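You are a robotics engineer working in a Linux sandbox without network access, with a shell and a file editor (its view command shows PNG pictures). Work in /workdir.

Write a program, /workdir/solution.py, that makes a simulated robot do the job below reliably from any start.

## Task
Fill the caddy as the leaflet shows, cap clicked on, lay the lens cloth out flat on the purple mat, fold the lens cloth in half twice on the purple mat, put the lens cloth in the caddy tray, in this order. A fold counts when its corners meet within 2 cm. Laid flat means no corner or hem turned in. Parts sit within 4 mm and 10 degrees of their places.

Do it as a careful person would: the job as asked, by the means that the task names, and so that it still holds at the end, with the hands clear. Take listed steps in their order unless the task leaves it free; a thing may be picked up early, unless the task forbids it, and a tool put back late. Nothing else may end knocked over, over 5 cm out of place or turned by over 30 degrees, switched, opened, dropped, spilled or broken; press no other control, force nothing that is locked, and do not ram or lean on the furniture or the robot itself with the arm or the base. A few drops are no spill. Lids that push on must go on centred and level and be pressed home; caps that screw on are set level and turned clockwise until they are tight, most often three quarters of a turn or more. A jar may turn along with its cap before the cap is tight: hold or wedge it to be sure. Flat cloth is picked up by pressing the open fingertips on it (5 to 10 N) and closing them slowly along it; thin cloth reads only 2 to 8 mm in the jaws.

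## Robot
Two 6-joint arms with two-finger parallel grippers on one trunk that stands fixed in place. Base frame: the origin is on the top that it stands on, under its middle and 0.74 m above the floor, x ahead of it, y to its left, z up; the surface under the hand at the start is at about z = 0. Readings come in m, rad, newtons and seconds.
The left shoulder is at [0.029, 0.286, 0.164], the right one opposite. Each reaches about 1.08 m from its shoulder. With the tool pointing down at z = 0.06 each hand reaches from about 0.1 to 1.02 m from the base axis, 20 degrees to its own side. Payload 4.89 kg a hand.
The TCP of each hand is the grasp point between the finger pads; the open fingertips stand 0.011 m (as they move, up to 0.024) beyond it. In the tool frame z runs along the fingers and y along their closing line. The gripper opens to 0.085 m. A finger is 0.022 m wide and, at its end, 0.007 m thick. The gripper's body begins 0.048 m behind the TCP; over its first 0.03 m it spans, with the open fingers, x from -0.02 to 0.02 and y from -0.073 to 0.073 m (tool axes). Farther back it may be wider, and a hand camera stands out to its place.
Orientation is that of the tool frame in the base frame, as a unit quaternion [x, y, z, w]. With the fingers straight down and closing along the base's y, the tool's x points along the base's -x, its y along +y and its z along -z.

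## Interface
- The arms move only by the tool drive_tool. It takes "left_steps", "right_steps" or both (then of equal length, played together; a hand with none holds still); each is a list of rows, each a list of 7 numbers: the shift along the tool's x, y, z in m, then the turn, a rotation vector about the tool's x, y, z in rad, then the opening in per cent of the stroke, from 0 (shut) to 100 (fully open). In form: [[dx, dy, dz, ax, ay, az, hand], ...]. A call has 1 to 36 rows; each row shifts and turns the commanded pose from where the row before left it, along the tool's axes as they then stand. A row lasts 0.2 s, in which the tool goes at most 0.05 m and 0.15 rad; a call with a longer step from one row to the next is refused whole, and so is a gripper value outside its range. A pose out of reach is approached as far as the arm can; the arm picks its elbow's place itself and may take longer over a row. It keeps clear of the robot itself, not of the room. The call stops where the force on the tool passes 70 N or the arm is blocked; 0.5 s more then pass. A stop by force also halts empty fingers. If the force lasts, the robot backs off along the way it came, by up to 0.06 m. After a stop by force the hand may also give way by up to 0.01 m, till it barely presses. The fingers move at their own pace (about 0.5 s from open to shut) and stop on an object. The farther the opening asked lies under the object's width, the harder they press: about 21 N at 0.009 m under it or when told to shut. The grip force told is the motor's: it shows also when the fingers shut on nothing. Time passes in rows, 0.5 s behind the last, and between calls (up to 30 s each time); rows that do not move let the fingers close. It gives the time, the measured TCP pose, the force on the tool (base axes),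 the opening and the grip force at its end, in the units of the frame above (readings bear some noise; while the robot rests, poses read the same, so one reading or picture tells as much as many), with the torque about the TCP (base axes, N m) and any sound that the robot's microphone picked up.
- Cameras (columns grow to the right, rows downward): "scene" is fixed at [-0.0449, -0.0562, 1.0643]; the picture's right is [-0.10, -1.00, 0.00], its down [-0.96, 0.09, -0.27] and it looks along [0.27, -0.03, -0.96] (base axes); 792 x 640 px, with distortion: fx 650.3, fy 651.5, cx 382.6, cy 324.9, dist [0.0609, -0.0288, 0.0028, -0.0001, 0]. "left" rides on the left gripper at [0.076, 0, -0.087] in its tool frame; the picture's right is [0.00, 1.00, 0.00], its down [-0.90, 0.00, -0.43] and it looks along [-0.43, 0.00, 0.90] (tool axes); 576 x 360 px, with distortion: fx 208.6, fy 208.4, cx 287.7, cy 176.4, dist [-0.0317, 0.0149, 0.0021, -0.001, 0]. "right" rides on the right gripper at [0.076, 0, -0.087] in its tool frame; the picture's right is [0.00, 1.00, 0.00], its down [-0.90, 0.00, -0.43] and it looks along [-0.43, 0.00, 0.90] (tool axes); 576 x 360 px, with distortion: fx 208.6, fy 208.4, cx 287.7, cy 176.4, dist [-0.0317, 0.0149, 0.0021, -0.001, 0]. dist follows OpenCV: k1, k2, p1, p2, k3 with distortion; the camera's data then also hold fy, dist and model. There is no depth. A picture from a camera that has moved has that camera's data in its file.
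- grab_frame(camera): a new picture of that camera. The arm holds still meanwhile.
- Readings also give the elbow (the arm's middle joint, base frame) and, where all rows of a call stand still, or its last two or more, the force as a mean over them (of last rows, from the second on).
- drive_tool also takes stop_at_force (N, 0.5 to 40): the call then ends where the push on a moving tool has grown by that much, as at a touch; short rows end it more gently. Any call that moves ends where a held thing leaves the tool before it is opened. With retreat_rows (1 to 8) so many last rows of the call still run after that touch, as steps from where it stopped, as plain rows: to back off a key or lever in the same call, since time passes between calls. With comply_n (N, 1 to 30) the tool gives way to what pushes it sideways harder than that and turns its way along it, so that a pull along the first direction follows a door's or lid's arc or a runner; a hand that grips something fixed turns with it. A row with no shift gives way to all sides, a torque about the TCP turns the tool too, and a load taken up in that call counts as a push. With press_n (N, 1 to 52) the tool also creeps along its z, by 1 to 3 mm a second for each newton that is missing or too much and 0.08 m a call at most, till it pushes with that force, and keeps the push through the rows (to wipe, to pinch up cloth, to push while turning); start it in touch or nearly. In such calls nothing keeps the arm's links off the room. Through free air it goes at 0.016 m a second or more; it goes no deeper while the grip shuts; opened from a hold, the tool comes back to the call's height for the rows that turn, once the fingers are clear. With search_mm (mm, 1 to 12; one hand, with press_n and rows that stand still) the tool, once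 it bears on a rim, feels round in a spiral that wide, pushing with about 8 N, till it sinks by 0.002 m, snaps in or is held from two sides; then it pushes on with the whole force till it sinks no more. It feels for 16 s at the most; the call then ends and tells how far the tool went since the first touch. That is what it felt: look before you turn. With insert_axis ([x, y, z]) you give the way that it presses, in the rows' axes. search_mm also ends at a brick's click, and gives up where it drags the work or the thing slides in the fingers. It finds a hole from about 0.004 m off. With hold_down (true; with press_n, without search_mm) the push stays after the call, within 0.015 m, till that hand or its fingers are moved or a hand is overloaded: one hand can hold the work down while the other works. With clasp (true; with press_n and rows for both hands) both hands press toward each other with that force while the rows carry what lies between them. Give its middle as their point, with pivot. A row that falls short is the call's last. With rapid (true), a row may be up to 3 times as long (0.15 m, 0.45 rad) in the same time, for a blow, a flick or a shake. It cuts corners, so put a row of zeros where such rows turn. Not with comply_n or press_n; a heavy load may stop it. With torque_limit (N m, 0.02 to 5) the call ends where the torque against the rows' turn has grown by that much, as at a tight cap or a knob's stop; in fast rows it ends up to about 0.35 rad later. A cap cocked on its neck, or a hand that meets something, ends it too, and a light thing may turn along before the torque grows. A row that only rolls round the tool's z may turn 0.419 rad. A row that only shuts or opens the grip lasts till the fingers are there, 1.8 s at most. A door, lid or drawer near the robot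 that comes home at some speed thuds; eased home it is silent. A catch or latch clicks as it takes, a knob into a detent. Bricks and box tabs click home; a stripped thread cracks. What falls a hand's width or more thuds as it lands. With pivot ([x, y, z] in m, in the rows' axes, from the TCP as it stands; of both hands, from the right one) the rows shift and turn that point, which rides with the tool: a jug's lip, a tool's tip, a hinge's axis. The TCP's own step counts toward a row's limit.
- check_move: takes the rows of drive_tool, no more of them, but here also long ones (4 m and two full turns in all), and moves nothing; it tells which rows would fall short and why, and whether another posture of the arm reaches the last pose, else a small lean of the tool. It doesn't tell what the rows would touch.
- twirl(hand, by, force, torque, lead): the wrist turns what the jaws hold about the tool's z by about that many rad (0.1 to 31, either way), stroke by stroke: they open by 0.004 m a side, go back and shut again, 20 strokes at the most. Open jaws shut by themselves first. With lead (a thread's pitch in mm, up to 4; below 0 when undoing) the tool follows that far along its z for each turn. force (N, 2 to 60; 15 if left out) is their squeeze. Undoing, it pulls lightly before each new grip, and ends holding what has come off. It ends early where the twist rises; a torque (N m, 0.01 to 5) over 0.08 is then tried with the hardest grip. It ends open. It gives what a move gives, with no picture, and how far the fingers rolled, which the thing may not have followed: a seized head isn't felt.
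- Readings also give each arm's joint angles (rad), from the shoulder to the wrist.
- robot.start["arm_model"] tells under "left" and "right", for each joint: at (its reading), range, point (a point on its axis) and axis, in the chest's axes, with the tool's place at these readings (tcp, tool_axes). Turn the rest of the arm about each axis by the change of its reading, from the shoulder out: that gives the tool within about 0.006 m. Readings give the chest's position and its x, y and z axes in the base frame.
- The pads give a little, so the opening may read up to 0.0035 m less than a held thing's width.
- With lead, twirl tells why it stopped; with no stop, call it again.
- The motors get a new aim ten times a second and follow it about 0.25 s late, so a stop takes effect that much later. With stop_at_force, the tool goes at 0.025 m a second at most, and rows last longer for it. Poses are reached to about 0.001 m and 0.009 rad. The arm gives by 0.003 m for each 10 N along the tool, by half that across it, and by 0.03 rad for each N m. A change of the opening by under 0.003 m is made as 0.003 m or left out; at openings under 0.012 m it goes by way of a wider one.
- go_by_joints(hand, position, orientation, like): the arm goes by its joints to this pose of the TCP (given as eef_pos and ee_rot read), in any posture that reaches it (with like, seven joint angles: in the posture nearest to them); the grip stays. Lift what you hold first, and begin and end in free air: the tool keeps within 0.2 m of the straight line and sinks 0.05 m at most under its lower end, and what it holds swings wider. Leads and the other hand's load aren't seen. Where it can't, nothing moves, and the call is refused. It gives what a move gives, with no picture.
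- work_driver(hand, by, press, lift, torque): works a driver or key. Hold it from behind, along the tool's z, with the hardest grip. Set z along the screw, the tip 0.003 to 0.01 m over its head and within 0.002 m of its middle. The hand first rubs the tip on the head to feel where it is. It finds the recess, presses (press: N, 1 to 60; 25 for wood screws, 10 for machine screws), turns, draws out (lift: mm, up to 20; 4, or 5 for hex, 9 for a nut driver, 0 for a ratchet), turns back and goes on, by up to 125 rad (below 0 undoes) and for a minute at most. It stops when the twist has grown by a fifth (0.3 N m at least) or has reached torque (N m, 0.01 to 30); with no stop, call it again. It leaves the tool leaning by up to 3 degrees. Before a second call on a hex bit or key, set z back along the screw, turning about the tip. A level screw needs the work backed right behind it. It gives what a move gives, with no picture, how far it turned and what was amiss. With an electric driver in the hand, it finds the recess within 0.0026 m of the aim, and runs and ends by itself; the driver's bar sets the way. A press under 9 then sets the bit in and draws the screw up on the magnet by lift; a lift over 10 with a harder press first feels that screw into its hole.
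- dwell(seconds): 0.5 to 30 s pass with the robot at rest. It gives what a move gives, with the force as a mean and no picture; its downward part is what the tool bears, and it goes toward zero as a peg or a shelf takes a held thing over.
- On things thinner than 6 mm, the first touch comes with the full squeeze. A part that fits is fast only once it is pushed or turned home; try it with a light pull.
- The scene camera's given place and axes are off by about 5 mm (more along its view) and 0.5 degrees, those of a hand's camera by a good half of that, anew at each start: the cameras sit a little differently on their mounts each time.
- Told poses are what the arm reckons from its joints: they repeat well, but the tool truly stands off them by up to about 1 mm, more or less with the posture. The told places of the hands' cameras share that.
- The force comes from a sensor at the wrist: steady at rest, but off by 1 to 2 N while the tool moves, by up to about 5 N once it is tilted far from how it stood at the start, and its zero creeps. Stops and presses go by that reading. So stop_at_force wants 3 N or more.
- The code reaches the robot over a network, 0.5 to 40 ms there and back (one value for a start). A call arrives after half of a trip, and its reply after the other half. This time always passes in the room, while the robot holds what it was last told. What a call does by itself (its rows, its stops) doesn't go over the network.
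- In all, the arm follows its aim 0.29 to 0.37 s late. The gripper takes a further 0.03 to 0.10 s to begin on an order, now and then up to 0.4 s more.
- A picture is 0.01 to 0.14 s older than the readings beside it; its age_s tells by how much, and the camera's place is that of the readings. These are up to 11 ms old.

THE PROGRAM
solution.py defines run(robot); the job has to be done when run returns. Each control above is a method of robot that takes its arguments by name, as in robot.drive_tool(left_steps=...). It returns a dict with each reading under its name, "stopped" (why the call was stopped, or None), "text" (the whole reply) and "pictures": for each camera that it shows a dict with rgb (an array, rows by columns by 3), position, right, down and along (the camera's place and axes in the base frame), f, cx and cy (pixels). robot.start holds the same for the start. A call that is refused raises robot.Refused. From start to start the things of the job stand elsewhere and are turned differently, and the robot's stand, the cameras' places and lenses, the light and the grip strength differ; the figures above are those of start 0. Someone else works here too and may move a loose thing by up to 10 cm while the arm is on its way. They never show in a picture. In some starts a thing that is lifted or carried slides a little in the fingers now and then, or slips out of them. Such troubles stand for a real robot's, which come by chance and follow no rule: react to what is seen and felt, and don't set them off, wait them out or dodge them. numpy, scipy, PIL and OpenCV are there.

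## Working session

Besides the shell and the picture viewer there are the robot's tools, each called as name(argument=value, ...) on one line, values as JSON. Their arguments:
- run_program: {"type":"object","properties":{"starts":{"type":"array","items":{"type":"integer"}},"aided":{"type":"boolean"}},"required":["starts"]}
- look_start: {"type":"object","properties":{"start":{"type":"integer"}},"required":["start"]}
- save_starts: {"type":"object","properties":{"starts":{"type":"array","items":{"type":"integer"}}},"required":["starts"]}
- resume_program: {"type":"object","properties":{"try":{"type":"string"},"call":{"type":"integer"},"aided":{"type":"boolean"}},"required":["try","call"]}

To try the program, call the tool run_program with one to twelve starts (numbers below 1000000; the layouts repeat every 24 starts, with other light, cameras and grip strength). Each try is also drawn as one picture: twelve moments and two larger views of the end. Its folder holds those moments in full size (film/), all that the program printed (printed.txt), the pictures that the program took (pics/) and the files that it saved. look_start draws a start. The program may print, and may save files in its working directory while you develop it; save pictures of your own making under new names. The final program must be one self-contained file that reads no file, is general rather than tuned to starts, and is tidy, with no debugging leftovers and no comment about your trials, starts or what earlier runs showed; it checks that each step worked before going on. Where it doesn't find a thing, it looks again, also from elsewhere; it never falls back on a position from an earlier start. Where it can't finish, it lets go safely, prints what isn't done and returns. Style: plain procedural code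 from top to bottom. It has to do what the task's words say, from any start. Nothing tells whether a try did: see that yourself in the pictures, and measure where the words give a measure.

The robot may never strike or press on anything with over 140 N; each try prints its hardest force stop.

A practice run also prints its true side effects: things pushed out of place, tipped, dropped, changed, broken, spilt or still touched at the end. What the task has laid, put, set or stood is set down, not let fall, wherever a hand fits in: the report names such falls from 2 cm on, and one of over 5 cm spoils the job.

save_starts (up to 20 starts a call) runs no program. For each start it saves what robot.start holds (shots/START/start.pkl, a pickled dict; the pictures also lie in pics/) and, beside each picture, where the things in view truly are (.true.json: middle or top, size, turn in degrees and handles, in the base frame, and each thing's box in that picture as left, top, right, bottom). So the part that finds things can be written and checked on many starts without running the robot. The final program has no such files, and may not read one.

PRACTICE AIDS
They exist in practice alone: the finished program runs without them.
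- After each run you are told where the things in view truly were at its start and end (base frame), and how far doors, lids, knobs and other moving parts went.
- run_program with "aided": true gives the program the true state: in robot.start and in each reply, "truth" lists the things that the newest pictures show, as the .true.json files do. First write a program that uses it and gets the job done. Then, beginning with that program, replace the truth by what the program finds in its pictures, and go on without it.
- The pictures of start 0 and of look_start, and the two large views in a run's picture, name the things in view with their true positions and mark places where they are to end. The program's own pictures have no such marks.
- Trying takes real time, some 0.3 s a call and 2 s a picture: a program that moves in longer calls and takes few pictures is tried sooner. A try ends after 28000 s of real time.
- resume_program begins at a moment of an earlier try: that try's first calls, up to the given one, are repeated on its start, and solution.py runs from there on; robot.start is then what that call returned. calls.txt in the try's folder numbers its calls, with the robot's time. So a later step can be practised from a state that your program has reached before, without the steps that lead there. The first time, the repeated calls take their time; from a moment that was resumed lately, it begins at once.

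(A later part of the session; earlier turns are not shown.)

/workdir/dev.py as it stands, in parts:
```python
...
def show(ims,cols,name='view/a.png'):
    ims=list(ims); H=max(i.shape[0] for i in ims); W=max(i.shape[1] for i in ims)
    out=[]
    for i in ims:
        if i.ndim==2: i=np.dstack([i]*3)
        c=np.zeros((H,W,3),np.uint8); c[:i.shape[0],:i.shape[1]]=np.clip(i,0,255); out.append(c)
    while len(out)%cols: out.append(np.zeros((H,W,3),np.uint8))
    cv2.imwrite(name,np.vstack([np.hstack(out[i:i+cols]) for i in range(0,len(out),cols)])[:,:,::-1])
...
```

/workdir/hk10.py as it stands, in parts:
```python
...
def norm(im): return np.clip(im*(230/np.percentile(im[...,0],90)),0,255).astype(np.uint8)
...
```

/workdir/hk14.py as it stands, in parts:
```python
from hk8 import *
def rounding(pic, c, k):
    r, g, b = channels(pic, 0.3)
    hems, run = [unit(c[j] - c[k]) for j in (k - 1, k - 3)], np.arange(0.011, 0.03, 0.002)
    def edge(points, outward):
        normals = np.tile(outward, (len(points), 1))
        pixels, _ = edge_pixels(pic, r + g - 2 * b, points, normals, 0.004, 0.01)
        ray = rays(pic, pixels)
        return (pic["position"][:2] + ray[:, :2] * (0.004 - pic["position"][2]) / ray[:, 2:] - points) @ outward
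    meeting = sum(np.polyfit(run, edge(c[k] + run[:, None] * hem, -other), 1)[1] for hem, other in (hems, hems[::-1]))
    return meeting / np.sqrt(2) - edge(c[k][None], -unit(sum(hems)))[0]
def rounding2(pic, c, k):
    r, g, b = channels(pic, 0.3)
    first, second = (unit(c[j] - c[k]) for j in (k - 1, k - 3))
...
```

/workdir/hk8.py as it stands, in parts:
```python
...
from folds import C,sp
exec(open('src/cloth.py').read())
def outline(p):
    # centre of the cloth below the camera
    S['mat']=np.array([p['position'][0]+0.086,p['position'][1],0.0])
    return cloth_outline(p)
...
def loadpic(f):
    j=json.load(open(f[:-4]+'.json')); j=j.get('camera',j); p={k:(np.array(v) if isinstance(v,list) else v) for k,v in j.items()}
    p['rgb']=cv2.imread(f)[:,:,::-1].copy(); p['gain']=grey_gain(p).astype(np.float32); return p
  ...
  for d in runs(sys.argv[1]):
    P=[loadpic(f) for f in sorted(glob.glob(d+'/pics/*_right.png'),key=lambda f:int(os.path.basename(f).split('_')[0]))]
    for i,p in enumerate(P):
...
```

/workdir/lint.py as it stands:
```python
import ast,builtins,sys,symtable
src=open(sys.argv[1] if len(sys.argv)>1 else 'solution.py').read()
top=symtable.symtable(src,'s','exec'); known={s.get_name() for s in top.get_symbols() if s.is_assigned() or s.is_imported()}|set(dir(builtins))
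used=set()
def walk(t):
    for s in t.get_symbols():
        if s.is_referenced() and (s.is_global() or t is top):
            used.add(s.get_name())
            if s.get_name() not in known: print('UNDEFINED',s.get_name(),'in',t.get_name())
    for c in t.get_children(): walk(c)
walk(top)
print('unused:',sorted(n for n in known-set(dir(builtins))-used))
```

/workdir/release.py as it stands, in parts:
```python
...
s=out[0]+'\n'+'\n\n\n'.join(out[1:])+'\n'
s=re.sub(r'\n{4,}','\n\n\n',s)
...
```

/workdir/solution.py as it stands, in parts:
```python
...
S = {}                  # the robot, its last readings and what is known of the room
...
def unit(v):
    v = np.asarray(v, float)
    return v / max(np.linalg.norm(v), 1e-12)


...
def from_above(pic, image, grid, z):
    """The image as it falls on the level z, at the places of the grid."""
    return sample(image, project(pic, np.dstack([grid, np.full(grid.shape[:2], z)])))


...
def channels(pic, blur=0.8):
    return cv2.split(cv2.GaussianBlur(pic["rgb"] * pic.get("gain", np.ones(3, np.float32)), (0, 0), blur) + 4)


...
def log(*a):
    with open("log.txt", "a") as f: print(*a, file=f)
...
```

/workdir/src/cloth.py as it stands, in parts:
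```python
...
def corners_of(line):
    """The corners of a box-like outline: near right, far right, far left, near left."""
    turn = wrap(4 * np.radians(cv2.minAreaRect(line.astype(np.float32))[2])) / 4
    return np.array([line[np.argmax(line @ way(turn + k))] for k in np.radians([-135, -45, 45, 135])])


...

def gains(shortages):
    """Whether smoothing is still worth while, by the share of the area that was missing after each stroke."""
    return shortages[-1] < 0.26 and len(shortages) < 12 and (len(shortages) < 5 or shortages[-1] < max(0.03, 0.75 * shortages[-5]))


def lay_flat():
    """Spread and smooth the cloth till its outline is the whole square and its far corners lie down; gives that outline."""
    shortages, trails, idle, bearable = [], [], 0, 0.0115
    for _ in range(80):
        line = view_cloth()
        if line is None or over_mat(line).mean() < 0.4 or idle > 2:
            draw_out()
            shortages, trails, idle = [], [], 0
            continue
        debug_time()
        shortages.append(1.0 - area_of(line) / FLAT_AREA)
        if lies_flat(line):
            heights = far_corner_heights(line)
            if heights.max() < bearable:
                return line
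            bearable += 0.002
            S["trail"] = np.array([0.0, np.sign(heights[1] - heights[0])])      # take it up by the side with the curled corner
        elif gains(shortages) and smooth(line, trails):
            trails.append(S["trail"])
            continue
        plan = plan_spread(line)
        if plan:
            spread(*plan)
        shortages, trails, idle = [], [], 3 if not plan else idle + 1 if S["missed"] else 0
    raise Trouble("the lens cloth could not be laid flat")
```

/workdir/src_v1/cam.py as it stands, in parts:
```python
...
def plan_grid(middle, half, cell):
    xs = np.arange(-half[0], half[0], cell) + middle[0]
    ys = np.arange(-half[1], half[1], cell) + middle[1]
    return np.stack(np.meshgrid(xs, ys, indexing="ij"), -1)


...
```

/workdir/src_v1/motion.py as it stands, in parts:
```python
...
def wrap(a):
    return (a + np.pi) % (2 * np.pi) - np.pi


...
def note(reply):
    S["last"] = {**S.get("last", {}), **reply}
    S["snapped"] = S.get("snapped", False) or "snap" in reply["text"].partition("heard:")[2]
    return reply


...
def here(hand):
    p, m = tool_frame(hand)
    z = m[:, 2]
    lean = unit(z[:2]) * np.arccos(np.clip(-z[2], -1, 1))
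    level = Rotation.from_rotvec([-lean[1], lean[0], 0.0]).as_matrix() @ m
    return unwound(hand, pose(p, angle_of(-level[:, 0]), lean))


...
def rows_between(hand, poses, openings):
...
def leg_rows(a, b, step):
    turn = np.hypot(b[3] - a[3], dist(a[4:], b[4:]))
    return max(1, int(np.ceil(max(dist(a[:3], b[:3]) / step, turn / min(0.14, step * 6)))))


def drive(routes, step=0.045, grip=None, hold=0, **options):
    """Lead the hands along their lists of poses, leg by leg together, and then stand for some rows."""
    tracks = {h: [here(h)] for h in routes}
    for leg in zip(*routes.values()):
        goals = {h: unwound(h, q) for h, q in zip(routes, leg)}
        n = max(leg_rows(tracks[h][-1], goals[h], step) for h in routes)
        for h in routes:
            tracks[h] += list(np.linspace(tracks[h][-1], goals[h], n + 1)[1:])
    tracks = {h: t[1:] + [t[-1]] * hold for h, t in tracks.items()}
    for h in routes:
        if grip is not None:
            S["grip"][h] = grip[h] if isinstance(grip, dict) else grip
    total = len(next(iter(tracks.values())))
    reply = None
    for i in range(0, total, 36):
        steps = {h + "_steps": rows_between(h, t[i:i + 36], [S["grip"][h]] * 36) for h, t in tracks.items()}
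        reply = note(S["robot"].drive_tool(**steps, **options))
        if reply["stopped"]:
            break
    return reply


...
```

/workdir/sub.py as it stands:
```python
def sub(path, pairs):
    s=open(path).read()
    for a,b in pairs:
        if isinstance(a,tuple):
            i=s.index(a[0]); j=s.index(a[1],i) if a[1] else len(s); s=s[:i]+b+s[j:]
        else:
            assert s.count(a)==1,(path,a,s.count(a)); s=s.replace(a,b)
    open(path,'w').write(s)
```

```bash
cd /workdir; python3 - <<'E'
from sub import sub
sub('src/cloth.py',[
('''def gains(shortages):''','''def rounding(pic, c, k):
    """How round the very tip of this corner looks from above, as it does when it is curled down."""
    r, g, b = channels(pic, 0.3)
    first, second = (unit(c[j] - c[k]) for j in (k - 1, k - 3))
    run = np.arange(-0.012, 0.03, 0.0005)
    tint = from_above(pic, r + g - 2 * b, c[k] + run[:, None, None] * first + run[:, None] * second, 0.004)
    cloth, hem = tint > (tint[0, 0] + tint[-1, -1]) / 2, run > 0.011
    meeting = sum(np.polyfit(run[hem], run[half[hem].argmax(1)], 1)[1] for half in (cloth, cloth.T))
    return (2 * run[np.diag(cloth).argmax()] - meeting) / np.sqrt(2)


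def gains(shortages):'''),
('''    """Spread and smooth the cloth till its outline is the whole square and its far corners lie down; gives that outline."""
    shortages, trails, idle, bearable = [], [], 0, 0.0115
''','''    """Spread and smooth the cloth till its outline is the whole square and its far corners lie well; gives that outline.

    The far right corner ends face down under all layers, where it cannot be checked. A tip that bends
    down would stand up there and be tucked in, so the cloth is turned till that corner's tip bends slightly up.
    """
    shortages, trails, idle, bearable, turns_left = [], [], 0, 0.0115, 4
'''),
('''            if heights.max() < bearable:
                return line
            bearable += 0.002
            S["trail"] = np.array([0.0, np.sign(heights[1] - heights[0])])      # take it up by the side with the curled corner
''','''            bent_up = [height > 0.0015 and rounding(S["above"], corners_of(line), k) < 0.0055 for k, height in zip((1, 2), heights)]
            log("BENT", bent_up, [round(1000 * rounding(S["above"], corners_of(line), k), 1) for k in (1, 2)])
            if heights.max() > bearable:
                bearable, side = bearable + 0.002, np.sign(heights[1] - heights[0])
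            elif not bent_up[0] and turns_left:
                turns_left, side = turns_left - 1, -1.0 if bent_up[1] else 1.0
            else:
                return line
            S["trail"] = np.array([0.0, side])      # the side by which to take it up
''')])
E
cat release.py | head -40; python3 release.py && python3 lint.py; grep -n "bent_up" -B6 -A22 solution.py | sed -n 1,60p; grep -A12 HEIGHTS runs/069_*/log.txt | grep -A12 "17.9" | cut -c1-200
```

```text
import re,py_compile
out=[]
for f in 'head motion cam see room find parts cloth fold main'.split():
    text=open(f'/workdir/src/{f}.py').read()
    lines=[]
    for l in text.split('\n'):
        m=re.match(r'(\s*)say\("[^"]*", (.*)\)$',l)
        if m: lines.append(m.group(1)+m.group(2)); continue
        if re.match(r'\s*(say|log|snap|debug_\w+)\(|\s*S\["tag"\] =',l): continue
        lines.append(l)
    out.append('\n'.join(lines).strip('\n'))
s=out[0]+'\n'+'\n\n\n'.join(out[1:])+'\n'
s=re.sub(r'\n{4,}','\n\n\n',s)
assert not re.search(r'\b(say|log|snap|debug_\w+|spread_of|T)\(',s.replace('np.log(','')), re.findall(r'.*\b(?:say|log|snap|debug_\w+|spread_of|T)\(.*',s.replace('np.log(',''))
open('/workdir/solution.py','w').write(s); py_compile.compile('/workdir/solution.py',doraise=True)
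print(len(s.split('\n')),'lines; longest',max(map(len,s.split('\n'))))
1866 lines; longest 134
unused: ['run']
1612-            draw_out()
1613-            shortages, trails, idle = [], [], 0
1614-            continue
1615-        shortages.append(1.0 - area_of(line) / FLAT_AREA)
1616-        if lies_flat(line):
1617-            heights = far_corner_heights(line)
1618:            bent_up = [height > 0.0015 and rounding(S["above"], corners_of(line), k) < 0.0055 for k, height in zip((1, 2), heights)]
1619-            if heights.max() > bearable:
1620-                bearable, side = bearable + 0.002, np.sign(heights[1] - heights[0])
1621:            elif not bent_up[0] and turns_left:
1622:                turns_left, side = turns_left - 1, -1.0 if bent_up[1] else 1.0
1623-            else:
1624-                return line
1625-            S["trail"] = np.array([0.0, side])      # the side by which to take it up
1626-        elif gains(shortages) and smooth(line, trails):
1627-            trails.append(S["trail"])
1628-            continue
1629-        plan = plan_spread(line)
1630-        if plan:
1631-            spread(*plan)
1632-        shortages, trails, idle = [], [], 3 if not plan else idle + 1 if S["missed"] else 0
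1633-    raise Trouble("the lens cloth could not be laid flat")
1634-
1635-
1636-# ---------------------------------------------------------------- folding
1637-
1638-HALF = 0.137            # width of the cloth folded evenly, as it is seen from its open edge
1639-STRIP = 0.009           # the lower layer is left this much longer, so that it can be pinched
1640-
1641-
1642-def view_edge(spot, inward):
1643-    """A slanting picture of the cloth's edge at this spot, from outside."""
1644-    return view_from(pose([*(spot + 0.045 * inward), 0.1], angle_of(inward), 0.3 * inward))
runs/069_start111/log.txt:HEIGHTS [17.9 13.1]
runs/069_start111/log.txt-plan 1.3 1
runs/069_start111/log.txt-[pinch] #202 t=378/1164 l 498 -181 44 h-1.6 w2.3 | r 294 -183 46 h-1.6 w0.8  C 511 -189 11, 266 -191 7, 254 78 3, 527 77 13 open 0.96 top 30
runs/069_start111/log.txt-[pinch] #206 t=388/1213 l 497 -181 44 h-1.6 w2.3 | r 297 -182 46 h-1.6 w3.6  C 509 -189 11, 290 -191 8, 254 78 3, 527 76 13 open 0.93 top 32
runs/069_start111/log.txt-[taut] #208 t=393/1242 l 222 30 329 h-0.0 w2.3 | r 220 -169 331 h-0.0 w3.1 stopped in row 3 (right hand): the force on the tool changed by as muc C 229 44 300, 232 -173 291, 
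runs/069_start111/log.txt-[stroked] #213 t=405/1312 l 491 48 22 h-0.0 w57.2 | r 490 -199 23 h-0.0 w56.7  C 501 52 4, 498 -209 3, 232 -218 3, 234 56 13 open 0.96 top 15
runs/069_start111/log.txt-[view] #216 t=410/1322 l 462 290 298 h-1.6 w85.3 | r 371 -90 360 h-0.0 w84.8  C 501 52 3, 498 -210 3, 232 -218 3, 234 56 13 open 0.96 top 15
runs/069_start111/log.txt-   area 0.965 lacks [9, 8, -2, 15, 10, 5] blunt [4, 6, 5, 4]
runs/069_start111/log.txt-[drawn] #223 t=422/1361 l 495 52 76 h-0.0 w30.4 | r 238 51 76 h-0.0 w29.6  C 498 84 6, 507 -186 3, 235 -198 3, 230 77 10 open 0.99 top 12
runs/069_start111/log.txt-smooth [0. 1.] 0.12 (0, 1) [ 9. 32. -9. 24.]
runs/069_start111/log.txt-[view] #225 t=425/1368 l 460 290 299 h-1.6 w85.3 | r 371 -89 360 h-0.0 w85.3  C 498 84 6, 507 -186 3, 235 -198 3, 230 77 9 open 0.99 top 13
runs/069_start111/log.txt-   area 0.997 lacks [4, 3, 1, 4, 5, 3] blunt [5, 6, 5, 0]
runs/069_start111/log.txt-[far] #227 t=428/1373 l 462 290 300 h-1.6 w85.3 | r 360 -71 170 h-0.0 w85.3  C 498 84 6, 507 -186 3, 235 -198 3, 230 77 9 open 0.99 top 13
```

```bash
cd /workdir; cp solution.py release_v2.py; rm -rf src_v2; cp -r src src_v2
```

```text
(no output)
```

run_program(starts=[126,127,128,129,130,131,132,133,134,135], aided=false)

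```text
start 126: the program ran to its end; ended at 493 s after 254 calls; force stops 0; side effects: none; picture: runs/086_start126/film.png
truly, at the start (base frame, m): dust brush middle [0.539, 0.212, 0.007], turned -102.0 degrees; swab tube middle [0.483, 0.207, 0.036], turned -60.0 degrees; mist bottle middle [0.309, 0.202, 0.05], turned 23.0 degrees; mist bottle cap middle [0.393, 0.299, 0.013], turned -31.0 degrees; lens cloth middle [-0.072, 0.27, -0.01], its own corners [[0.031, 0.206, 0.001], [0.033, 0.289, 0.017], [-0.089, 0.296, -0.059], [-0.085, 0.285, -0.116]], 25% lying open; purple mat top [0.33, -0.04, 0.002], turned -90.0 degrees; caddy tray top [0.272, -0.332, 0.004], turned -90.0 degrees; leaflet middle [0.596, -0.41, 0.133], turned -92.0 degrees; thumb nut middle [0.435, 0.44, 0.009], turned -90.0 degrees; top pad middle [0.37, 0.415, 0.006], turned -90.0 degrees; thumb nut middle [0.435, 0.492, 0.009], turned -90.0 degrees; leaflet middle [0.587, 0.63, 0.133], turned -90.0 degrees; thumb nut middle [0.435, 0.544, 0.009], turned -90.0 degrees; cleaning caddy middle [0.3, -0.332, 0.01], turned -90.0 degrees
truly, at the end (base frame, m): dust brush middle [0.395, -0.334, 0.022], turned -90.0 degrees; swab tube middle [0.394, -0.407, 0.04], turned -106.0 degrees; mist bottle middle [0.395, -0.257, 0.054], turned -37.0 degrees; mist bottle cap middle [0.395, -0.257, 0.094], turned -97.0 degrees; lens cloth middle [0.271, -0.331, 0.008], its own corners [[0.34, -0.277, 0.005], [0.332, -0.267, 0.021], [0.338, -0.263, 0.017], [0.335, -0.266, 0.015]], 27% lying open; purple mat top [0.33, -0.04, 0.002], turned -90.0 degrees; caddy tray top [0.272, -0.332, 0.004], turned -90.0 degrees; cleaning caddy middle [0.3, -0.332, 0.01], turned -90.0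 degrees; leaflet middle [0.596, -0.41, 0.133], turned -92.0 degrees
The caddy is filled, and the lens cloth lies folded in its tray.

start 127: the program ran to its end; ended at 746 s after 382 calls; force stops 0; side effects: none; picture: runs/086_start127/film.png
truly, at the start (base frame, m): dust brush middle [0.336, 0.219, 0.007], turned 73.0 degrees; swab tube middle [0.362, 0.296, 0.036], turned -179.0 degrees; mist bottle middle [0.514, 0.205, 0.05], turned 80.0 degrees; mist bottle cap middle [0.201, 0.287, 0.013], turned -64.0 degrees; lens cloth middle [0.127, 0.214, 0.018], its own corners [[0.221, 0.205, 0.003], [0.188, 0.278, 0.009], [0.057, 0.189, 0.001], [0.146, 0.104, 0.001]], 25% lying open; purple mat top [0.38, 0.01, 0.002], turned -90.0 degrees; caddy tray top [0.322, -0.282, 0.004], turned -90.0 degrees; leaflet middle [0.643, -0.336, 0.133], turned -91.0 degrees; thumb nut middle [0.485, 0.49, 0.009], turned -90.0 degrees; top pad middle [0.42, 0.465, 0.006], turned -90.0 degrees; thumb nut middle [0.485, 0.542, 0.009], turned -90.0 degrees; cleaning caddy middle [0.35, -0.282, 0.01], turned -90.0 degrees; thumb nut middle [0.485, 0.594, 0.009], turned -90.0 degrees; pressure plate middle [0.295, 0.48, 0.02], turned -90.0 degrees; leaflet middle [0.637, 0.68, 0.133], turned -90.0 degrees; new screen middle [0.42, 0.608, 0.01], turned -90.0 degrees
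truly, at the end (base frame, m): dust brush middle [0.445, -0.286, 0.022], turned -91.0 degrees; swab tube middle [0.444, -0.358, 0.04], turned 122.0 degrees; mist bottle middle [0.445, -0.209, 0.054], turned 34.0 degrees; mist bottle cap middle [0.445, -0.209, 0.094], turned -136.0 degrees; lens cloth middle [0.325, -0.29, 0.009], its own corners [[0.396, -0.232, 0.01], [0.396, -0.227, 0.008], [0.391, -0.228, 0.006], [0.392, -0.232, 0.005]], 26% lying open; purple mat top [0.38, 0.01, 0.002], turned -90.0 degrees; caddy tray top [0.323, -0.282, 0.004], turned -91.0 degrees; cleaning caddy middle [0.351, -0.283, 0.01], turned -91.0 degrees; leaflet middle [0.643, -0.336, 0.133], turned -91.0 degrees
The caddy is filled, and the lens cloth lies folded in its tray.

start 128: the program ran to its end; ended at 681 s after 335 calls; force stops 0; side effects: none; picture: runs/086_start128/film.png
truly, at the start (base frame, m): dust brush middle [0.219, 0.277, 0.007], turned -157.0 degrees; swab tube middle [0.55, 0.202, 0.036], turned 57.0 degrees; mist bottle middle [0.41, 0.315, 0.05], turned 62.0 degrees; mist bottle cap middle [0.568, 0.134, 0.013], turned 86.0 degrees; lens cloth middle [0.047, 0.223, 0.016], its own corners [[0.146, 0.215, 0.012], [0.112, 0.288, 0.007], [-0.013, 0.198, 0.001], [0.048, 0.111, 0.001]], 27% lying open; purple mat top [0.38, 0.01, 0.002], turned -90.0 degrees; caddy tray top [0.322, -0.282, 0.004], turned -90.0 degrees; leaflet middle [0.635, -0.342, 0.133], turned -92.0 degrees; thumb nut middle [0.485, 0.49, 0.009], turned -90.0 degrees; thumb nut middle [0.485, 0.542, 0.009], turned -90.0 degrees; leaflet middle [0.637, 0.68, 0.133], turned -90.0 degrees; top pad middle [0.42, 0.465, 0.006], turned -90.0 degrees; thumb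 nut middle [0.485, 0.594, 0.009], turned -90.0 degrees; thumb nut middle [0.485, 0.646, 0.009], turned -90.0 degrees; new screen middle [0.42, 0.608, 0.01], turned -90.0 degrees; cleaning caddy middle [0.35, -0.282, 0.01], turned -90.0 degrees
truly, at the end (base frame, m): dust brush middle [0.442, -0.284, 0.022], turned -89.0 degrees; swab tube middle [0.444, -0.357, 0.04], turned 12.0 degrees; mist bottle middle [0.443, -0.207, 0.054], turned 6.0 degrees; mist bottle cap middle [0.443, -0.207, 0.094], turned 53.0 degrees; lens cloth middle [0.323, -0.284, 0.01], its own corners [[0.382, -0.22, 0.013], [0.386, -0.212, 0.014], [0.384, -0.212, 0.007], [0.373, -0.219, 0.005]], 26% lying open; purple mat top [0.38, 0.01, 0.002], turned -90.0 degrees; caddy tray top [0.321, -0.283, 0.004], turned -90.0 degrees; cleaning caddy middle [0.349, -0.283, 0.01], turned -90.0 degrees; leaflet middle [0.635, -0.342, 0.133], turned -92.0 degrees
The caddy is filled, and the lens cloth lies folded in its tray.

start 129: the program ran to its end; ended at 1008 s after 518 calls; force stops 0; side effects: none; picture: runs/086_start129/film.png
truly, at the start (base frame, m): dust brush middle [0.32, 0.191, 0.007], turned -134.0 degrees; swab tube middle [0.441, 0.166, 0.036], turned 24.0 degrees; mist bottle middle [0.535, 0.232, 0.05], turned -176.0 degrees; lens cloth middle [0.031, 0.221, 0.018], its own corners [[0.107, 0.161, 0.018], [0.112, 0.244, 0.013], [-0.046, 0.241, 0.001], [-0.029, 0.13, 0.001]], 24% lying open; purple mat top [0.33, -0.04, 0.002], turned -90.0 degrees; caddy tray top [0.272, -0.332, 0.004], turned -90.0 degrees; leaflet middle [0.594, -0.387, 0.133], turned -92.0 degrees; cleaning caddy middle [0.3, -0.332, 0.01], turned -90.0 degrees; thumb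 nut middle [0.435, 0.44, 0.009], turned -90.0 degrees; top pad middle [0.37, 0.415, 0.006], turned -90.0 degrees; leaflet middle [0.587, 0.63, 0.133], turned -90.0 degrees
truly, at the end (base frame, m): dust brush middle [0.394, -0.334, 0.022], turned -90.0 degrees; swab tube middle [0.395, -0.408, 0.04], turned -21.0 degrees; mist bottle middle [0.395, -0.257, 0.054], turned 138.0 degrees; mist bottle cap middle [0.395, -0.257, 0.094], turned -99.0 degrees; lens cloth middle [0.269, -0.352, 0.01], its own corners [[0.339, -0.29, 0.008], [0.338, -0.286, 0.005], [0.324, -0.288, 0.014], [0.332, -0.291, 0.016]], 25% lying open; purple mat top [0.33, -0.04, 0.002], turned -90.0 degrees; caddy tray top [0.272, -0.332, 0.004], turned -90.0 degrees; cleaning caddy middle [0.3, -0.332, 0.01], turned -90.0 degrees; leaflet middle [0.594, -0.387, 0.133], turned -92.0 degrees
The caddy is filled, and the lens cloth lies folded in its tray.

start 130: the program ran to its end; ended at 694 s after 357 calls; force stops 0; side effects: none; picture: runs/086_start130/film.png
truly, at the start (base frame, m): dust brush middle [0.615, 0.185, 0.007], turned 131.0 degrees; swab tube middle [0.32, 0.305, 0.036], turned 143.0 degrees; mist bottle middle [0.422, 0.206, 0.05], turned 79.0 degrees; mist bottle cap middle [0.176, 0.265, 0.013], turned -167.0 degrees; purple mat top [0.38, 0.01, 0.002], turned -90.0 degrees; caddy tray top [0.322, -0.282, 0.004], turned -90.0 degrees; leaflet middle [0.634, -0.342, 0.133], turned -93.0 degrees; thumb nut middle [0.485, 0.49, 0.009], turned -90.0 degrees; cleaning caddy middle [0.35, -0.282, 0.01], turned -90.0 degrees; thumb nut middle [0.485, 0.542, 0.009], turned -90.0 degrees; top pad middle [0.42, 0.465, 0.006], turned -90.0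 degrees; leaflet middle [0.637, 0.68, 0.133], turned -90.0 degrees; thumb nut middle [0.485, 0.594, 0.009], turned -90.0 degrees; thumb nut middle [0.485, 0.646, 0.009], turned -90.0 degrees
truly, at the end (base frame, m): dust brush middle [0.445, -0.284, 0.022], turned -89.0 degrees; swab tube middle [0.446, -0.358, 0.04], turned 84.0 degrees; mist bottle middle [0.443, -0.207, 0.054], turned 35.0 degrees; mist bottle cap middle [0.443, -0.207, 0.094], turned 116.0 degrees; lens cloth middle [0.327, -0.292, 0.009], its own corners [[0.388, -0.228, 0.005], [0.386, -0.237, 0.012], [0.389, -0.216, 0.009], [0.387, -0.218, 0.008]], 27% lying open; purple mat top [0.38, 0.01, 0.002], turned -90.0 degrees; caddy tray top [0.322, -0.285, 0.004], turned -89.0 degrees; cleaning caddy middle [0.35, -0.284, 0.01], turned -89.0 degrees; leaflet middle [0.634, -0.342, 0.133], turned -93.0 degrees
The caddy is filled, and the lens cloth lies folded in its tray.

start 131: the program ran to its end; ended at 587 s after 302 calls; force stops 0; side effects: none; picture: runs/086_start131/film.png
truly, at the start (base frame, m): dust brush middle [0.457, 0.355, 0.007], turned 176.0 degrees; swab tube middle [0.519, 0.26, 0.036], turned 152.0 degrees; mist bottle middle [0.195, 0.179, 0.05], turned 149.0 degrees; mist bottle cap middle [0.273, 0.329, 0.013], turned 88.0 degrees; lens cloth middle [0.026, 0.221, 0.019], its own corners [[0.116, 0.212, 0.012], [0.082, 0.288, 0.013], [-0.025, 0.19, 0.002], [0.034, 0.11, 0.001]], 23% lying open; purple mat top [0.38, 0.01, 0.002], turned -90.0 degrees; leaflet middle [0.633, -0.324, 0.133], turned -95.0 degrees; thumb nut middle [0.485, 0.49, 0.009], turned -90.0 degrees; top pad middle [0.42, 0.465, 0.006], turned -90.0 degrees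; thumb nut middle [0.485, 0.542, 0.009], turned -90.0 degrees; cleaning caddy middle [0.35, -0.282, 0.01], turned -90.0 degrees; pressure plate middle [0.295, 0.48, 0.02], turned -90.0 degrees; thumb nut middle [0.485, 0.594, 0.009], turned -90.0 degrees; new screen middle [0.42, 0.608, 0.01], turned -90.0 degrees; thumb nut middle [0.485, 0.646, 0.009], turned -90.0 degrees
truly, at the end (base frame, m): dust brush middle [0.44, -0.286, 0.022], turned -90.0 degrees; swab tube middle [0.44, -0.357, 0.04], turned 103.0 degrees; mist bottle middle [0.441, -0.206, 0.054], turned 89.0 degrees; mist bottle cap middle [0.441, -0.206, 0.094], turned 31.0 degrees; lens cloth middle [0.318, -0.287, 0.01], its own corners [[0.376, -0.219, 0.012], [0.383, -0.217, 0.006], [0.385, -0.22, 0.005], [0.371, -0.224, 0.005]], 25% lying open; purple mat top [0.38, 0.01, 0.002], turned -90.0 degrees; caddy tray top [0.319, -0.282, 0.004], turned -90.0 degrees; cleaning caddy middle [0.347, -0.282, 0.01], turned -90.0 degrees; leaflet middle [0.633, -0.324, 0.133], turned -95.0 degrees
The caddy is filled, and the lens cloth lies folded in its tray.

start 132: the program ran to its end; ended at 676 s after 342 calls; force stops 0; side effects: none; picture: runs/086_start132/film.png
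truly, at the start (base frame, m): dust brush middle [0.33, 0.215, 0.007], turned -163.0 degrees; swab tube middle [0.353, 0.292, 0.036], turned -127.0 degrees; mist bottle middle [0.603, 0.243, 0.05], turned 133.0 degrees; mist bottle cap middle [0.247, 0.24, 0.013], turned 25.0 degrees; lens cloth middle [0.089, 0.232, 0.018], its own corners [[0.174, 0.18, 0.001], [0.178, 0.26, 0.011], [0.015, 0.239, 0.001], [0.046, 0.127, 0.001]], 27% lying open; purple mat top [0.38, 0.01, 0.002], turned -90.0 degrees; leaflet middle [0.632, -0.279, 0.133], turned -96.0 degrees; thumb nut middle [0.485, 0.49, 0.009], turned -90.0 degrees; leaflet middle [0.637, 0.68, 0.133], turned -90.0 degrees; cleaning caddy middle [0.35, -0.282, 0.01], turned -90.0 degrees; thumb nut middle [0.485, 0.542, 0.009], turned -90.0 degrees; thumb nut middle [0.485, 0.594, 0.009], turned -90.0 degrees; top pad middle [0.42, 0.465, 0.006], turned -90.0 degrees; thumb nut middle [0.485, 0.646, 0.009], turned -90.0 degrees; new screen middle [0.42, 0.608, 0.01], turned -90.0 degrees; pressure plate middle [0.295, 0.48, 0.02], turned -90.0 degrees
truly, at the end (base frame, m): dust brush middle [0.446, -0.285, 0.022], turned -90.0 degrees; swab tube middle [0.444, -0.358, 0.04], turned 174.0 degrees; mist bottle middle [0.447, -0.208, 0.054], turned 85.0 degrees; mist bottle cap middle [0.447, -0.208, 0.094], turned -38.0 degrees; lens cloth middle [0.329, -0.283, 0.01], its own corners [[0.398, -0.222, 0.005], [0.391, -0.234, 0.005], [0.4, -0.227, 0.022], [0.4, -0.222, 0.014]], 26% lying open; purple mat top [0.38, 0.01, 0.002], turned -90.0 degrees; caddy tray top [0.323, -0.282, 0.004], turned -91.0 degrees; cleaning caddy middle [0.351, -0.282, 0.01], turned -91.0 degrees; leaflet middle [0.632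, -0.279, 0.133], turned -96.0 degrees
The caddy is filled, and the lens cloth lies folded in its tray.

start 133: the program ran to its end; ended at 536 s after 266 calls; force stops 0; side effects: none; picture: runs/086_start133/film.png
truly, at the start (base frame, m): dust brush middle [0.601, 0.299, 0.007], turned 33.0 degrees; swab tube middle [0.398, 0.284, 0.036], turned 16.0 degrees; mist bottle middle [0.25, 0.243, 0.05], turned 100.0 degrees; mist bottle cap middle [0.323, 0.232, 0.013], turned 168.0 degrees; lens cloth middle [0.09, 0.184, 0.017], its own corners [[0.184, 0.16, 0.006], [0.163, 0.239, 0.011], [0.002, 0.163, 0.001], [0.094, 0.082, 0.001]], 26% lying open; purple mat top [0.38, 0.01, 0.002], turned -90.0 degrees; caddy tray top [0.322, -0.282, 0.004], turned -90.0 degrees; thumb nut middle [0.485, 0.49, 0.009], turned -90.0 degrees; thumb nut middle [0.485, 0.542, 0.009], turned -90.0 degrees; top pad middle [0.42, 0.465, 0.006], turned -90.0 degrees; leaflet middle [0.636, 0.68, 0.133], turned -90.0 degrees; thumb nut middle [0.485, 0.594, 0.009], turned -90.0 degrees; leaflet middle [0.645, -0.35, 0.133], turned -90.0 degrees; thumb nut middle [0.485, 0.646, 0.009], turned -90.0 degrees; new screen middle [0.42, 0.608, 0.01], turned -90.0 degrees; cleaning caddy middle [0.35, -0.282, 0.01], turned -90.0 degrees
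truly, at the end (base frame, m): dust brush middle [0.444, -0.283, 0.022], turned -91.0 degrees; swab tube middle [0.444, -0.357, 0.04], turned -45.0 degrees; mist bottle middle [0.445, -0.207, 0.054], turned 43.0 degrees; mist bottle cap middle [0.445, -0.207, 0.094], turned 104.0 degrees; lens cloth middle [0.321, -0.283, 0.01], its own corners [[0.385, -0.214, 0.005], [0.384, -0.227, 0.006], [0.379, -0.219, 0.019], [0.38, -0.215, 0.015]], 26% lying open; purple mat top [0.38, 0.01, 0.002], turned -90.0 degrees; caddy tray top [0.322, -0.282, 0.004], turned -91.0 degrees; cleaning caddy middle [0.35, -0.282, 0.01], turned -91.0 degrees; leaflet middle [0.645, -0.35, 0.133], turned -90.0 degrees
The caddy is filled, and the lens cloth lies folded in its tray.

start 134: the program ran to its end; ended at 502 s after 261 calls; force stops 0; side effects: none; picture: runs/086_start134/film.png
truly, at the start (base frame, m): dust brush middle [0.596, 0.21, 0.007], turned -48.0 degrees; swab tube middle [0.493, 0.319, 0.036], turned -45.0 degrees; mist bottle middle [0.253, 0.234, 0.05], turned 33.0 degrees; mist bottle cap middle [0.133, 0.2, 0.013], turned -106.0 degrees; lens cloth middle [0.111, 0.238, 0.02], its own corners [[0.222, 0.218, 0.026], [0.196, 0.265, 0.008], [0.026, 0.241, 0.001], [0.078, 0.131, 0.001]], 27% lying open; purple mat top [0.38, 0.01, 0.002], turned -90.0 degrees; caddy tray top [0.322, -0.282, 0.004], turned -90.0 degrees; leaflet middle [0.65, -0.339, 0.133], turned -90.0 degrees; cleaning caddy middle [0.35, -0.282, 0.01], turned -90.0 degrees; thumb nut middle [0.485, 0.49, 0.009], turned -90.0 degrees; top pad middle [0.42, 0.465, 0.006], turned -90.0 degrees; thumb nut middle [0.485, 0.542, 0.009], turned -90.0 degrees; leaflet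 middle [0.637, 0.68, 0.133], turned -90.0 degrees
truly, at the end (base frame, m): dust brush middle [0.444, -0.284, 0.022], turned -90.0 degrees; swab tube middle [0.445, -0.357, 0.04], turned -99.0 degrees; mist bottle middle [0.445, -0.207, 0.054], turned -27.0 degrees; mist bottle cap middle [0.445, -0.207, 0.094], turned -171.0 degrees; lens cloth middle [0.324, -0.288, 0.008], its own corners [[0.386, -0.225, 0.01], [0.389, -0.225, 0.005], [0.392, -0.224, 0.006], [0.389, -0.22, 0.007]], 26% lying open; purple mat top [0.38, 0.01, 0.002], turned -90.0 degrees; caddy tray top [0.322, -0.282, 0.004], turned -90.0 degrees; cleaning caddy middle [0.35, -0.282, 0.01], turned -90.0 degrees; leaflet middle [0.65, -0.339, 0.133], turned -90.0 degrees
The caddy is filled, and the lens cloth lies folded in its tray.

start 135: the program ran to its end; ended at 2155 s after 1081 calls; force stops 0; side effects: none; picture: runs/086_start135/film.png
truly, at the start (base frame, m): dust brush middle [0.338, 0.159, 0.007], turned 53.0 degrees; swab tube middle [0.27, 0.143, 0.036], turned -68.0 degrees; mist bottle middle [0.238, 0.249, 0.05], turned 18.0 degrees; mist bottle cap middle [0.534, 0.135, 0.013], turned -153.0 degrees; lens cloth middle [0.079, 0.145, 0.017], its own corners [[0.166, 0.117, 0.013], [0.152, 0.198, 0.012], [0.021, 0.116, 0.001], [0.094, 0.04, 0.001]], 26% lying open; purple mat top [0.38, -0.09, 0.002], turned -90.0 degrees; caddy tray top [0.322, -0.382, 0.004], turned -90.0 degrees; leaflet middle [0.64, -0.435, 0.133], turned -92.0 degrees; cleaning caddy middle [0.35, -0.382, 0.01], turned -90.0 degrees; thumb nut middle [0.485, 0.39, 0.009], turned -90.0 degrees; top pad middle [0.42, 0.365, 0.006], turned -90.0 degrees; thumb nut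 middle [0.485, 0.442, 0.009], turned -90.0 degrees; leaflet middle [0.637, 0.58, 0.133], turned -90.0 degrees; thumb nut middle [0.485, 0.494, 0.009], turned -90.0 degrees
truly, at the end (base frame, m): dust brush middle [0.444, -0.385, 0.022], turned -90.0 degrees; swab tube middle [0.445, -0.457, 0.04], turned -133.0 degrees; mist bottle middle [0.444, -0.307, 0.054], turned -43.0 degrees; mist bottle cap middle [0.444, -0.307, 0.094], turned 165.0 degrees; lens cloth middle [0.45, -0.031, 0.019], its own corners [[0.486, -0.172, 0.009], [0.448, 0.019, 0.023], [0.381, -0.001, 0.017], [0.446, -0.071, 0.009]], 31% lying open; purple mat top [0.38, -0.09, 0.002], turned -90.0 degrees; caddy tray top [0.322, -0.382, 0.004], turned -90.0 degrees; cleaning caddy middle [0.35, -0.382, 0.01], turned -90.0 degrees; leaflet middle [0.641, -0.435, 0.133], turned -93.0 degrees; top pad middle [0.42, 0.365, 0.006], turned -90.0 degrees; thumb nut middle [0.485, 0.39, 0.009], turned -90.0 degrees
Stopped: row 1 steps farther than a row can; nothing moved. Not done: the lens cloth folded and in the tray.
```

```bash
cd /workdir; tail -25 runs/086_start135/calls.txt | cut -c1-260; cat > hk16.py <<'E'
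from hk8 import *
d='runs/086_start135'
fs=sorted(glob.glob(d+'/pics/*_right.png'),key=lambda f:int(os.path.basename(f).split('_')[0])); ims=[]
for f in fs:
    p=loadpic(f)
    if abs(p['position'][2]-0.447)<0.005 and int(os.path.basename(f).split('_')[0])>110:
        S['mat']=np.array([0.38,-0.09,0.0]); g=plan_grid((0.37,-0.09),(0.21,0.21),0.003); im=from_above(p,p['rgb'],g,0.004)[::-1,::-1].copy()
        cv2.putText(im,os.path.basename(f).split('_')[0],(2,12),0,.4,(255,255,255)); ims.append(im)
print(len(ims)); show(ims,13)
E
python3 hk16.py
```

```text
1056 2095.8 s drive_tool
1057 2097.0 s drive_tool
1058 2098.5 s drive_tool
1059 2104.3 s drive_tool
1060 2105.3 s drive_tool
1061 2107.8 s drive_tool
1062 2110.4 s drive_tool
1063 2114.2 s drive_tool
1064 2115.5 s drive_tool
1065 2116.3 s drive_tool
1066 2117.5 s drive_tool
1067 2123.6 s drive_tool
1068 2125.8 s drive_tool
1069 2125.8 s grab_frame
1070 2126.4 s check_move
1071 2130.1 s drive_tool
1072 2132.2 s drive_tool
1073 2133.6 s drive_tool
1074 2136.1 s drive_tool
1075 2137.7 s drive_tool
1076 2145.6 s drive_tool
1077 2147.6 s drive_tool
1078 2151.6 s drive_tool
1079 2153.5 s drive_tool
1080 2155.2 s drive_tool
81
```

View /workdir/view/a.png

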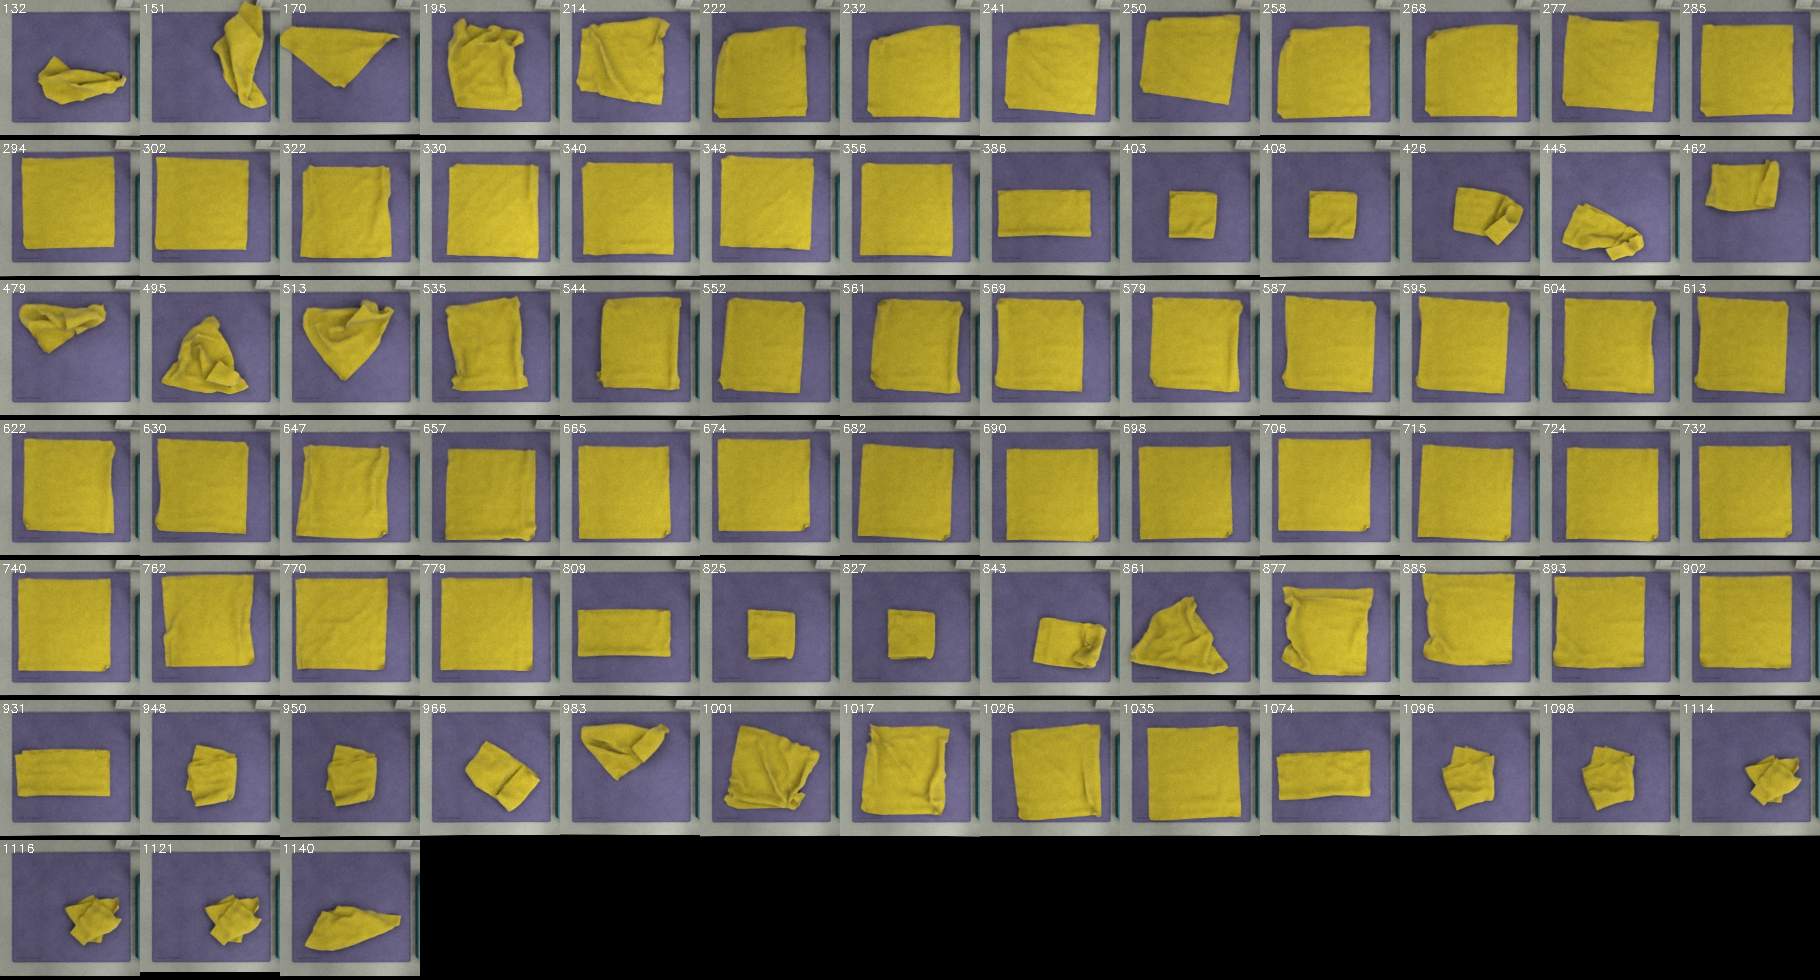

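View /workdir/runs/086_start135/film.png

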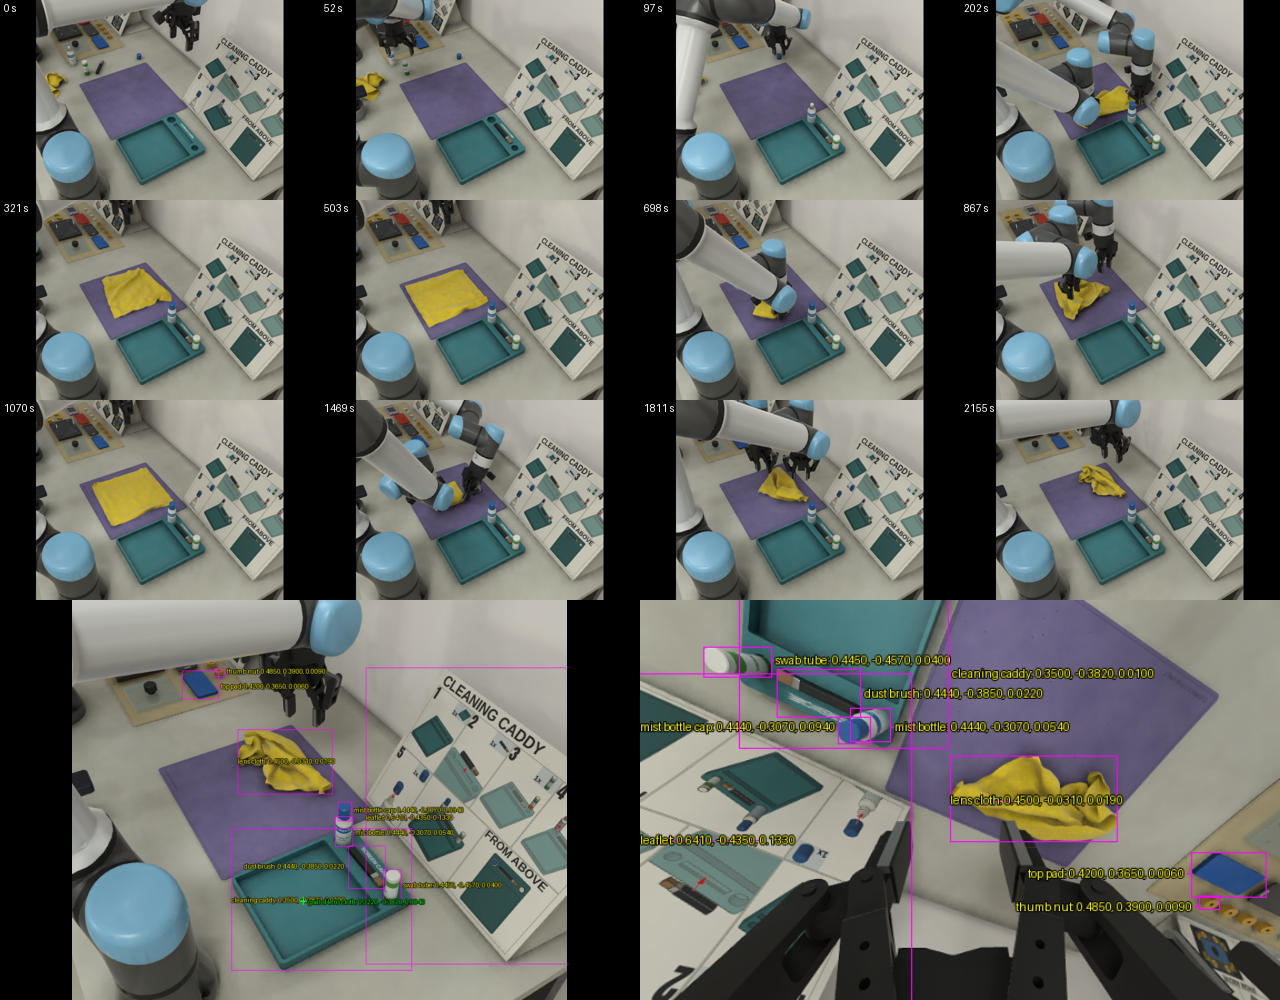

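```bash
cd /workdir; python3 - <<'E'
from sub import sub
sub('src/motion.py',[
('''    total = len(next(iter(tracks.values())))
    reply = None
    for i in range(0, total, 36):
        steps = {h + "_steps": rows_between(h, t[i:i + 36], [S["grip"][h]] * 36) for h, t in tracks.items()}
        reply = note(S["robot"].drive_tool(**steps, **options))
        if reply["stopped"]:
            break
    return reply
''','''    while True:
        steps = {h + "_steps": rows_between(h, t[:36], [S["grip"][h]] * 36) for h, t in tracks.items()}
        reply = note(S["robot"].drive_tool(**steps, **options))
        if reply["stopped"] or all(len(t) <= 36 for t in tracks.values()):
            return reply
        tracks = rejoining({h: t[36:] for h, t in tracks.items()})
'''),
('''def drive(routes,''','''def rejoining(tracks):
    """The tracks, led into by rows from where the hands stand, which may be short of where they were sent."""
    starts = {h: here(h) for h in tracks}
    for h, q in starts.items():
        q[3] = tracks[h][0][3] + wrap(q[3] - tracks[h][0][3])
    n = max(leg_rows(starts[h], t[0], 0.045) for h, t in tracks.items())
    return {h: [*np.linspace(starts[h], t[0], n + 1)[1:], *t[1:]] for h, t in tracks.items()}


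def drive(routes,''')])
E
python3 release.py && python3 lint.py; cat > /tmp/t.py <<'E'
import numpy as np
for f in ('release_v2.py','solution.py'):
    G={}; exec(open('/workdir/'+f).read(),G); R=G['Rotation']; rng=np.random.default_rng(0)
    class Fake:
        Refused=RuntimeError
        def __init__(s,err): s.err=err; s.n=0; s.start={'text':'','stopped':None,**{h+k:v for h,y in(('left',.2),('right',-.2)) for k,v in(('_eef_pos',[.4,y,.3]),('_ee_rot',[0,1.,0,0]))}}; s.r=dict(s.start)
        def drive_tool(s,**k):
            s.n+=1
            for h in('left','right'):
                rows=k.get(h+'_steps',[]); assert len(rows)<=36
                p,m=np.array(s.r[h+'_eef_pos']),R.from_quat(s.r[h+'_ee_rot'])
                for i,r in enumerate(rows):
                    if np.linalg.norm(r[:3])>.05 or np.linalg.norm(r[3:6])>.15: raise RuntimeError(i+1)
                    p=p+m.apply(r[:3]); m=m*R.from_rotvec(r[3:6])
                s.r[h+'_eef_pos']=p+rng.normal(0,s.err,3); s.r[h+'_ee_rot']=(m*R.from_rotvec(rng.normal(0,5*s.err,3))).as_quat()
            return dict(s.r)
    for err in(0,.002,.03):
        bad=[];calls=0;miss=0
        for t in range(150):
            r=Fake(err); G['begin'](r)
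            routes={h:[G['pose']([rng.uniform(.2,.6),rng.uniform(-.3,.3),rng.uniform(.05,.4)],rng.uniform(-2,2)) for _ in range(4)] for h in('left','right')}
            try: G['drive'](routes,hold=2); miss=max(miss,np.linalg.norm(G['here']('left')[:3]-routes['left'][-1][:3]))
            except RuntimeError as e: bad.append(e.args[0])
            calls+=r.n
        print(f,err,'refused',len(bad),set(bad),'calls',calls,'miss %.4f'%miss)
E
python3 /tmp/t.py; ls -ld --time-style=+%T runs/086_*/film.png; nproc
```

```text
1873 lines; longest 134
unused: ['run']
release_v2.py 0 refused 0 set() calls 308 miss 0.0000
release_v2.py 0.002 refused 13 {1} calls 313 miss 0.0077
release_v2.py 0.03 refused 147 {1} calls 298 miss 0.1083
solution.py 0 refused 0 set() calls 308 miss 0.0000
solution.py 0.002 refused 0 set() calls 317 miss 0.0077
solution.py 0.03 refused 0 set() calls 320 miss 0.1087
-rw-r--r-- 1 agent agent 1271576 00:00:00 runs/086_start126/film.png
-rw-r--r-- 1 agent agent 1346295 00:00:00 runs/086_start127/film.png
-rw-r--r-- 1 agent agent 1295995 00:00:00 runs/086_start128/film.png
-rw-r--r-- 1 agent agent 1259073 00:00:00 runs/086_start129/film.png
-rw-r--r-- 1 agent agent 1371919 00:00:00 runs/086_start130/film.png
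-rw-r--r-- 1 agent agent 1237829 00:00:00 runs/086_start131/film.png
-rw-r--r-- 1 agent agent 1332080 00:00:00 runs/086_start132/film.png
-rw-r--r-- 1 agent agent 1353069 00:00:00 runs/086_start133/film.png
-rw-r--r-- 1 agent agent 1275568 00:00:00 runs/086_start134/film.png
-rw-r--r-- 1 agent agent 1375022 00:00:00 runs/086_start135/film.png
2
```

```bash
cd /workdir; cp solution.py release_v3.py; rm -rf src_v3; cp -r src src_v3
```

```text
(no output)
```

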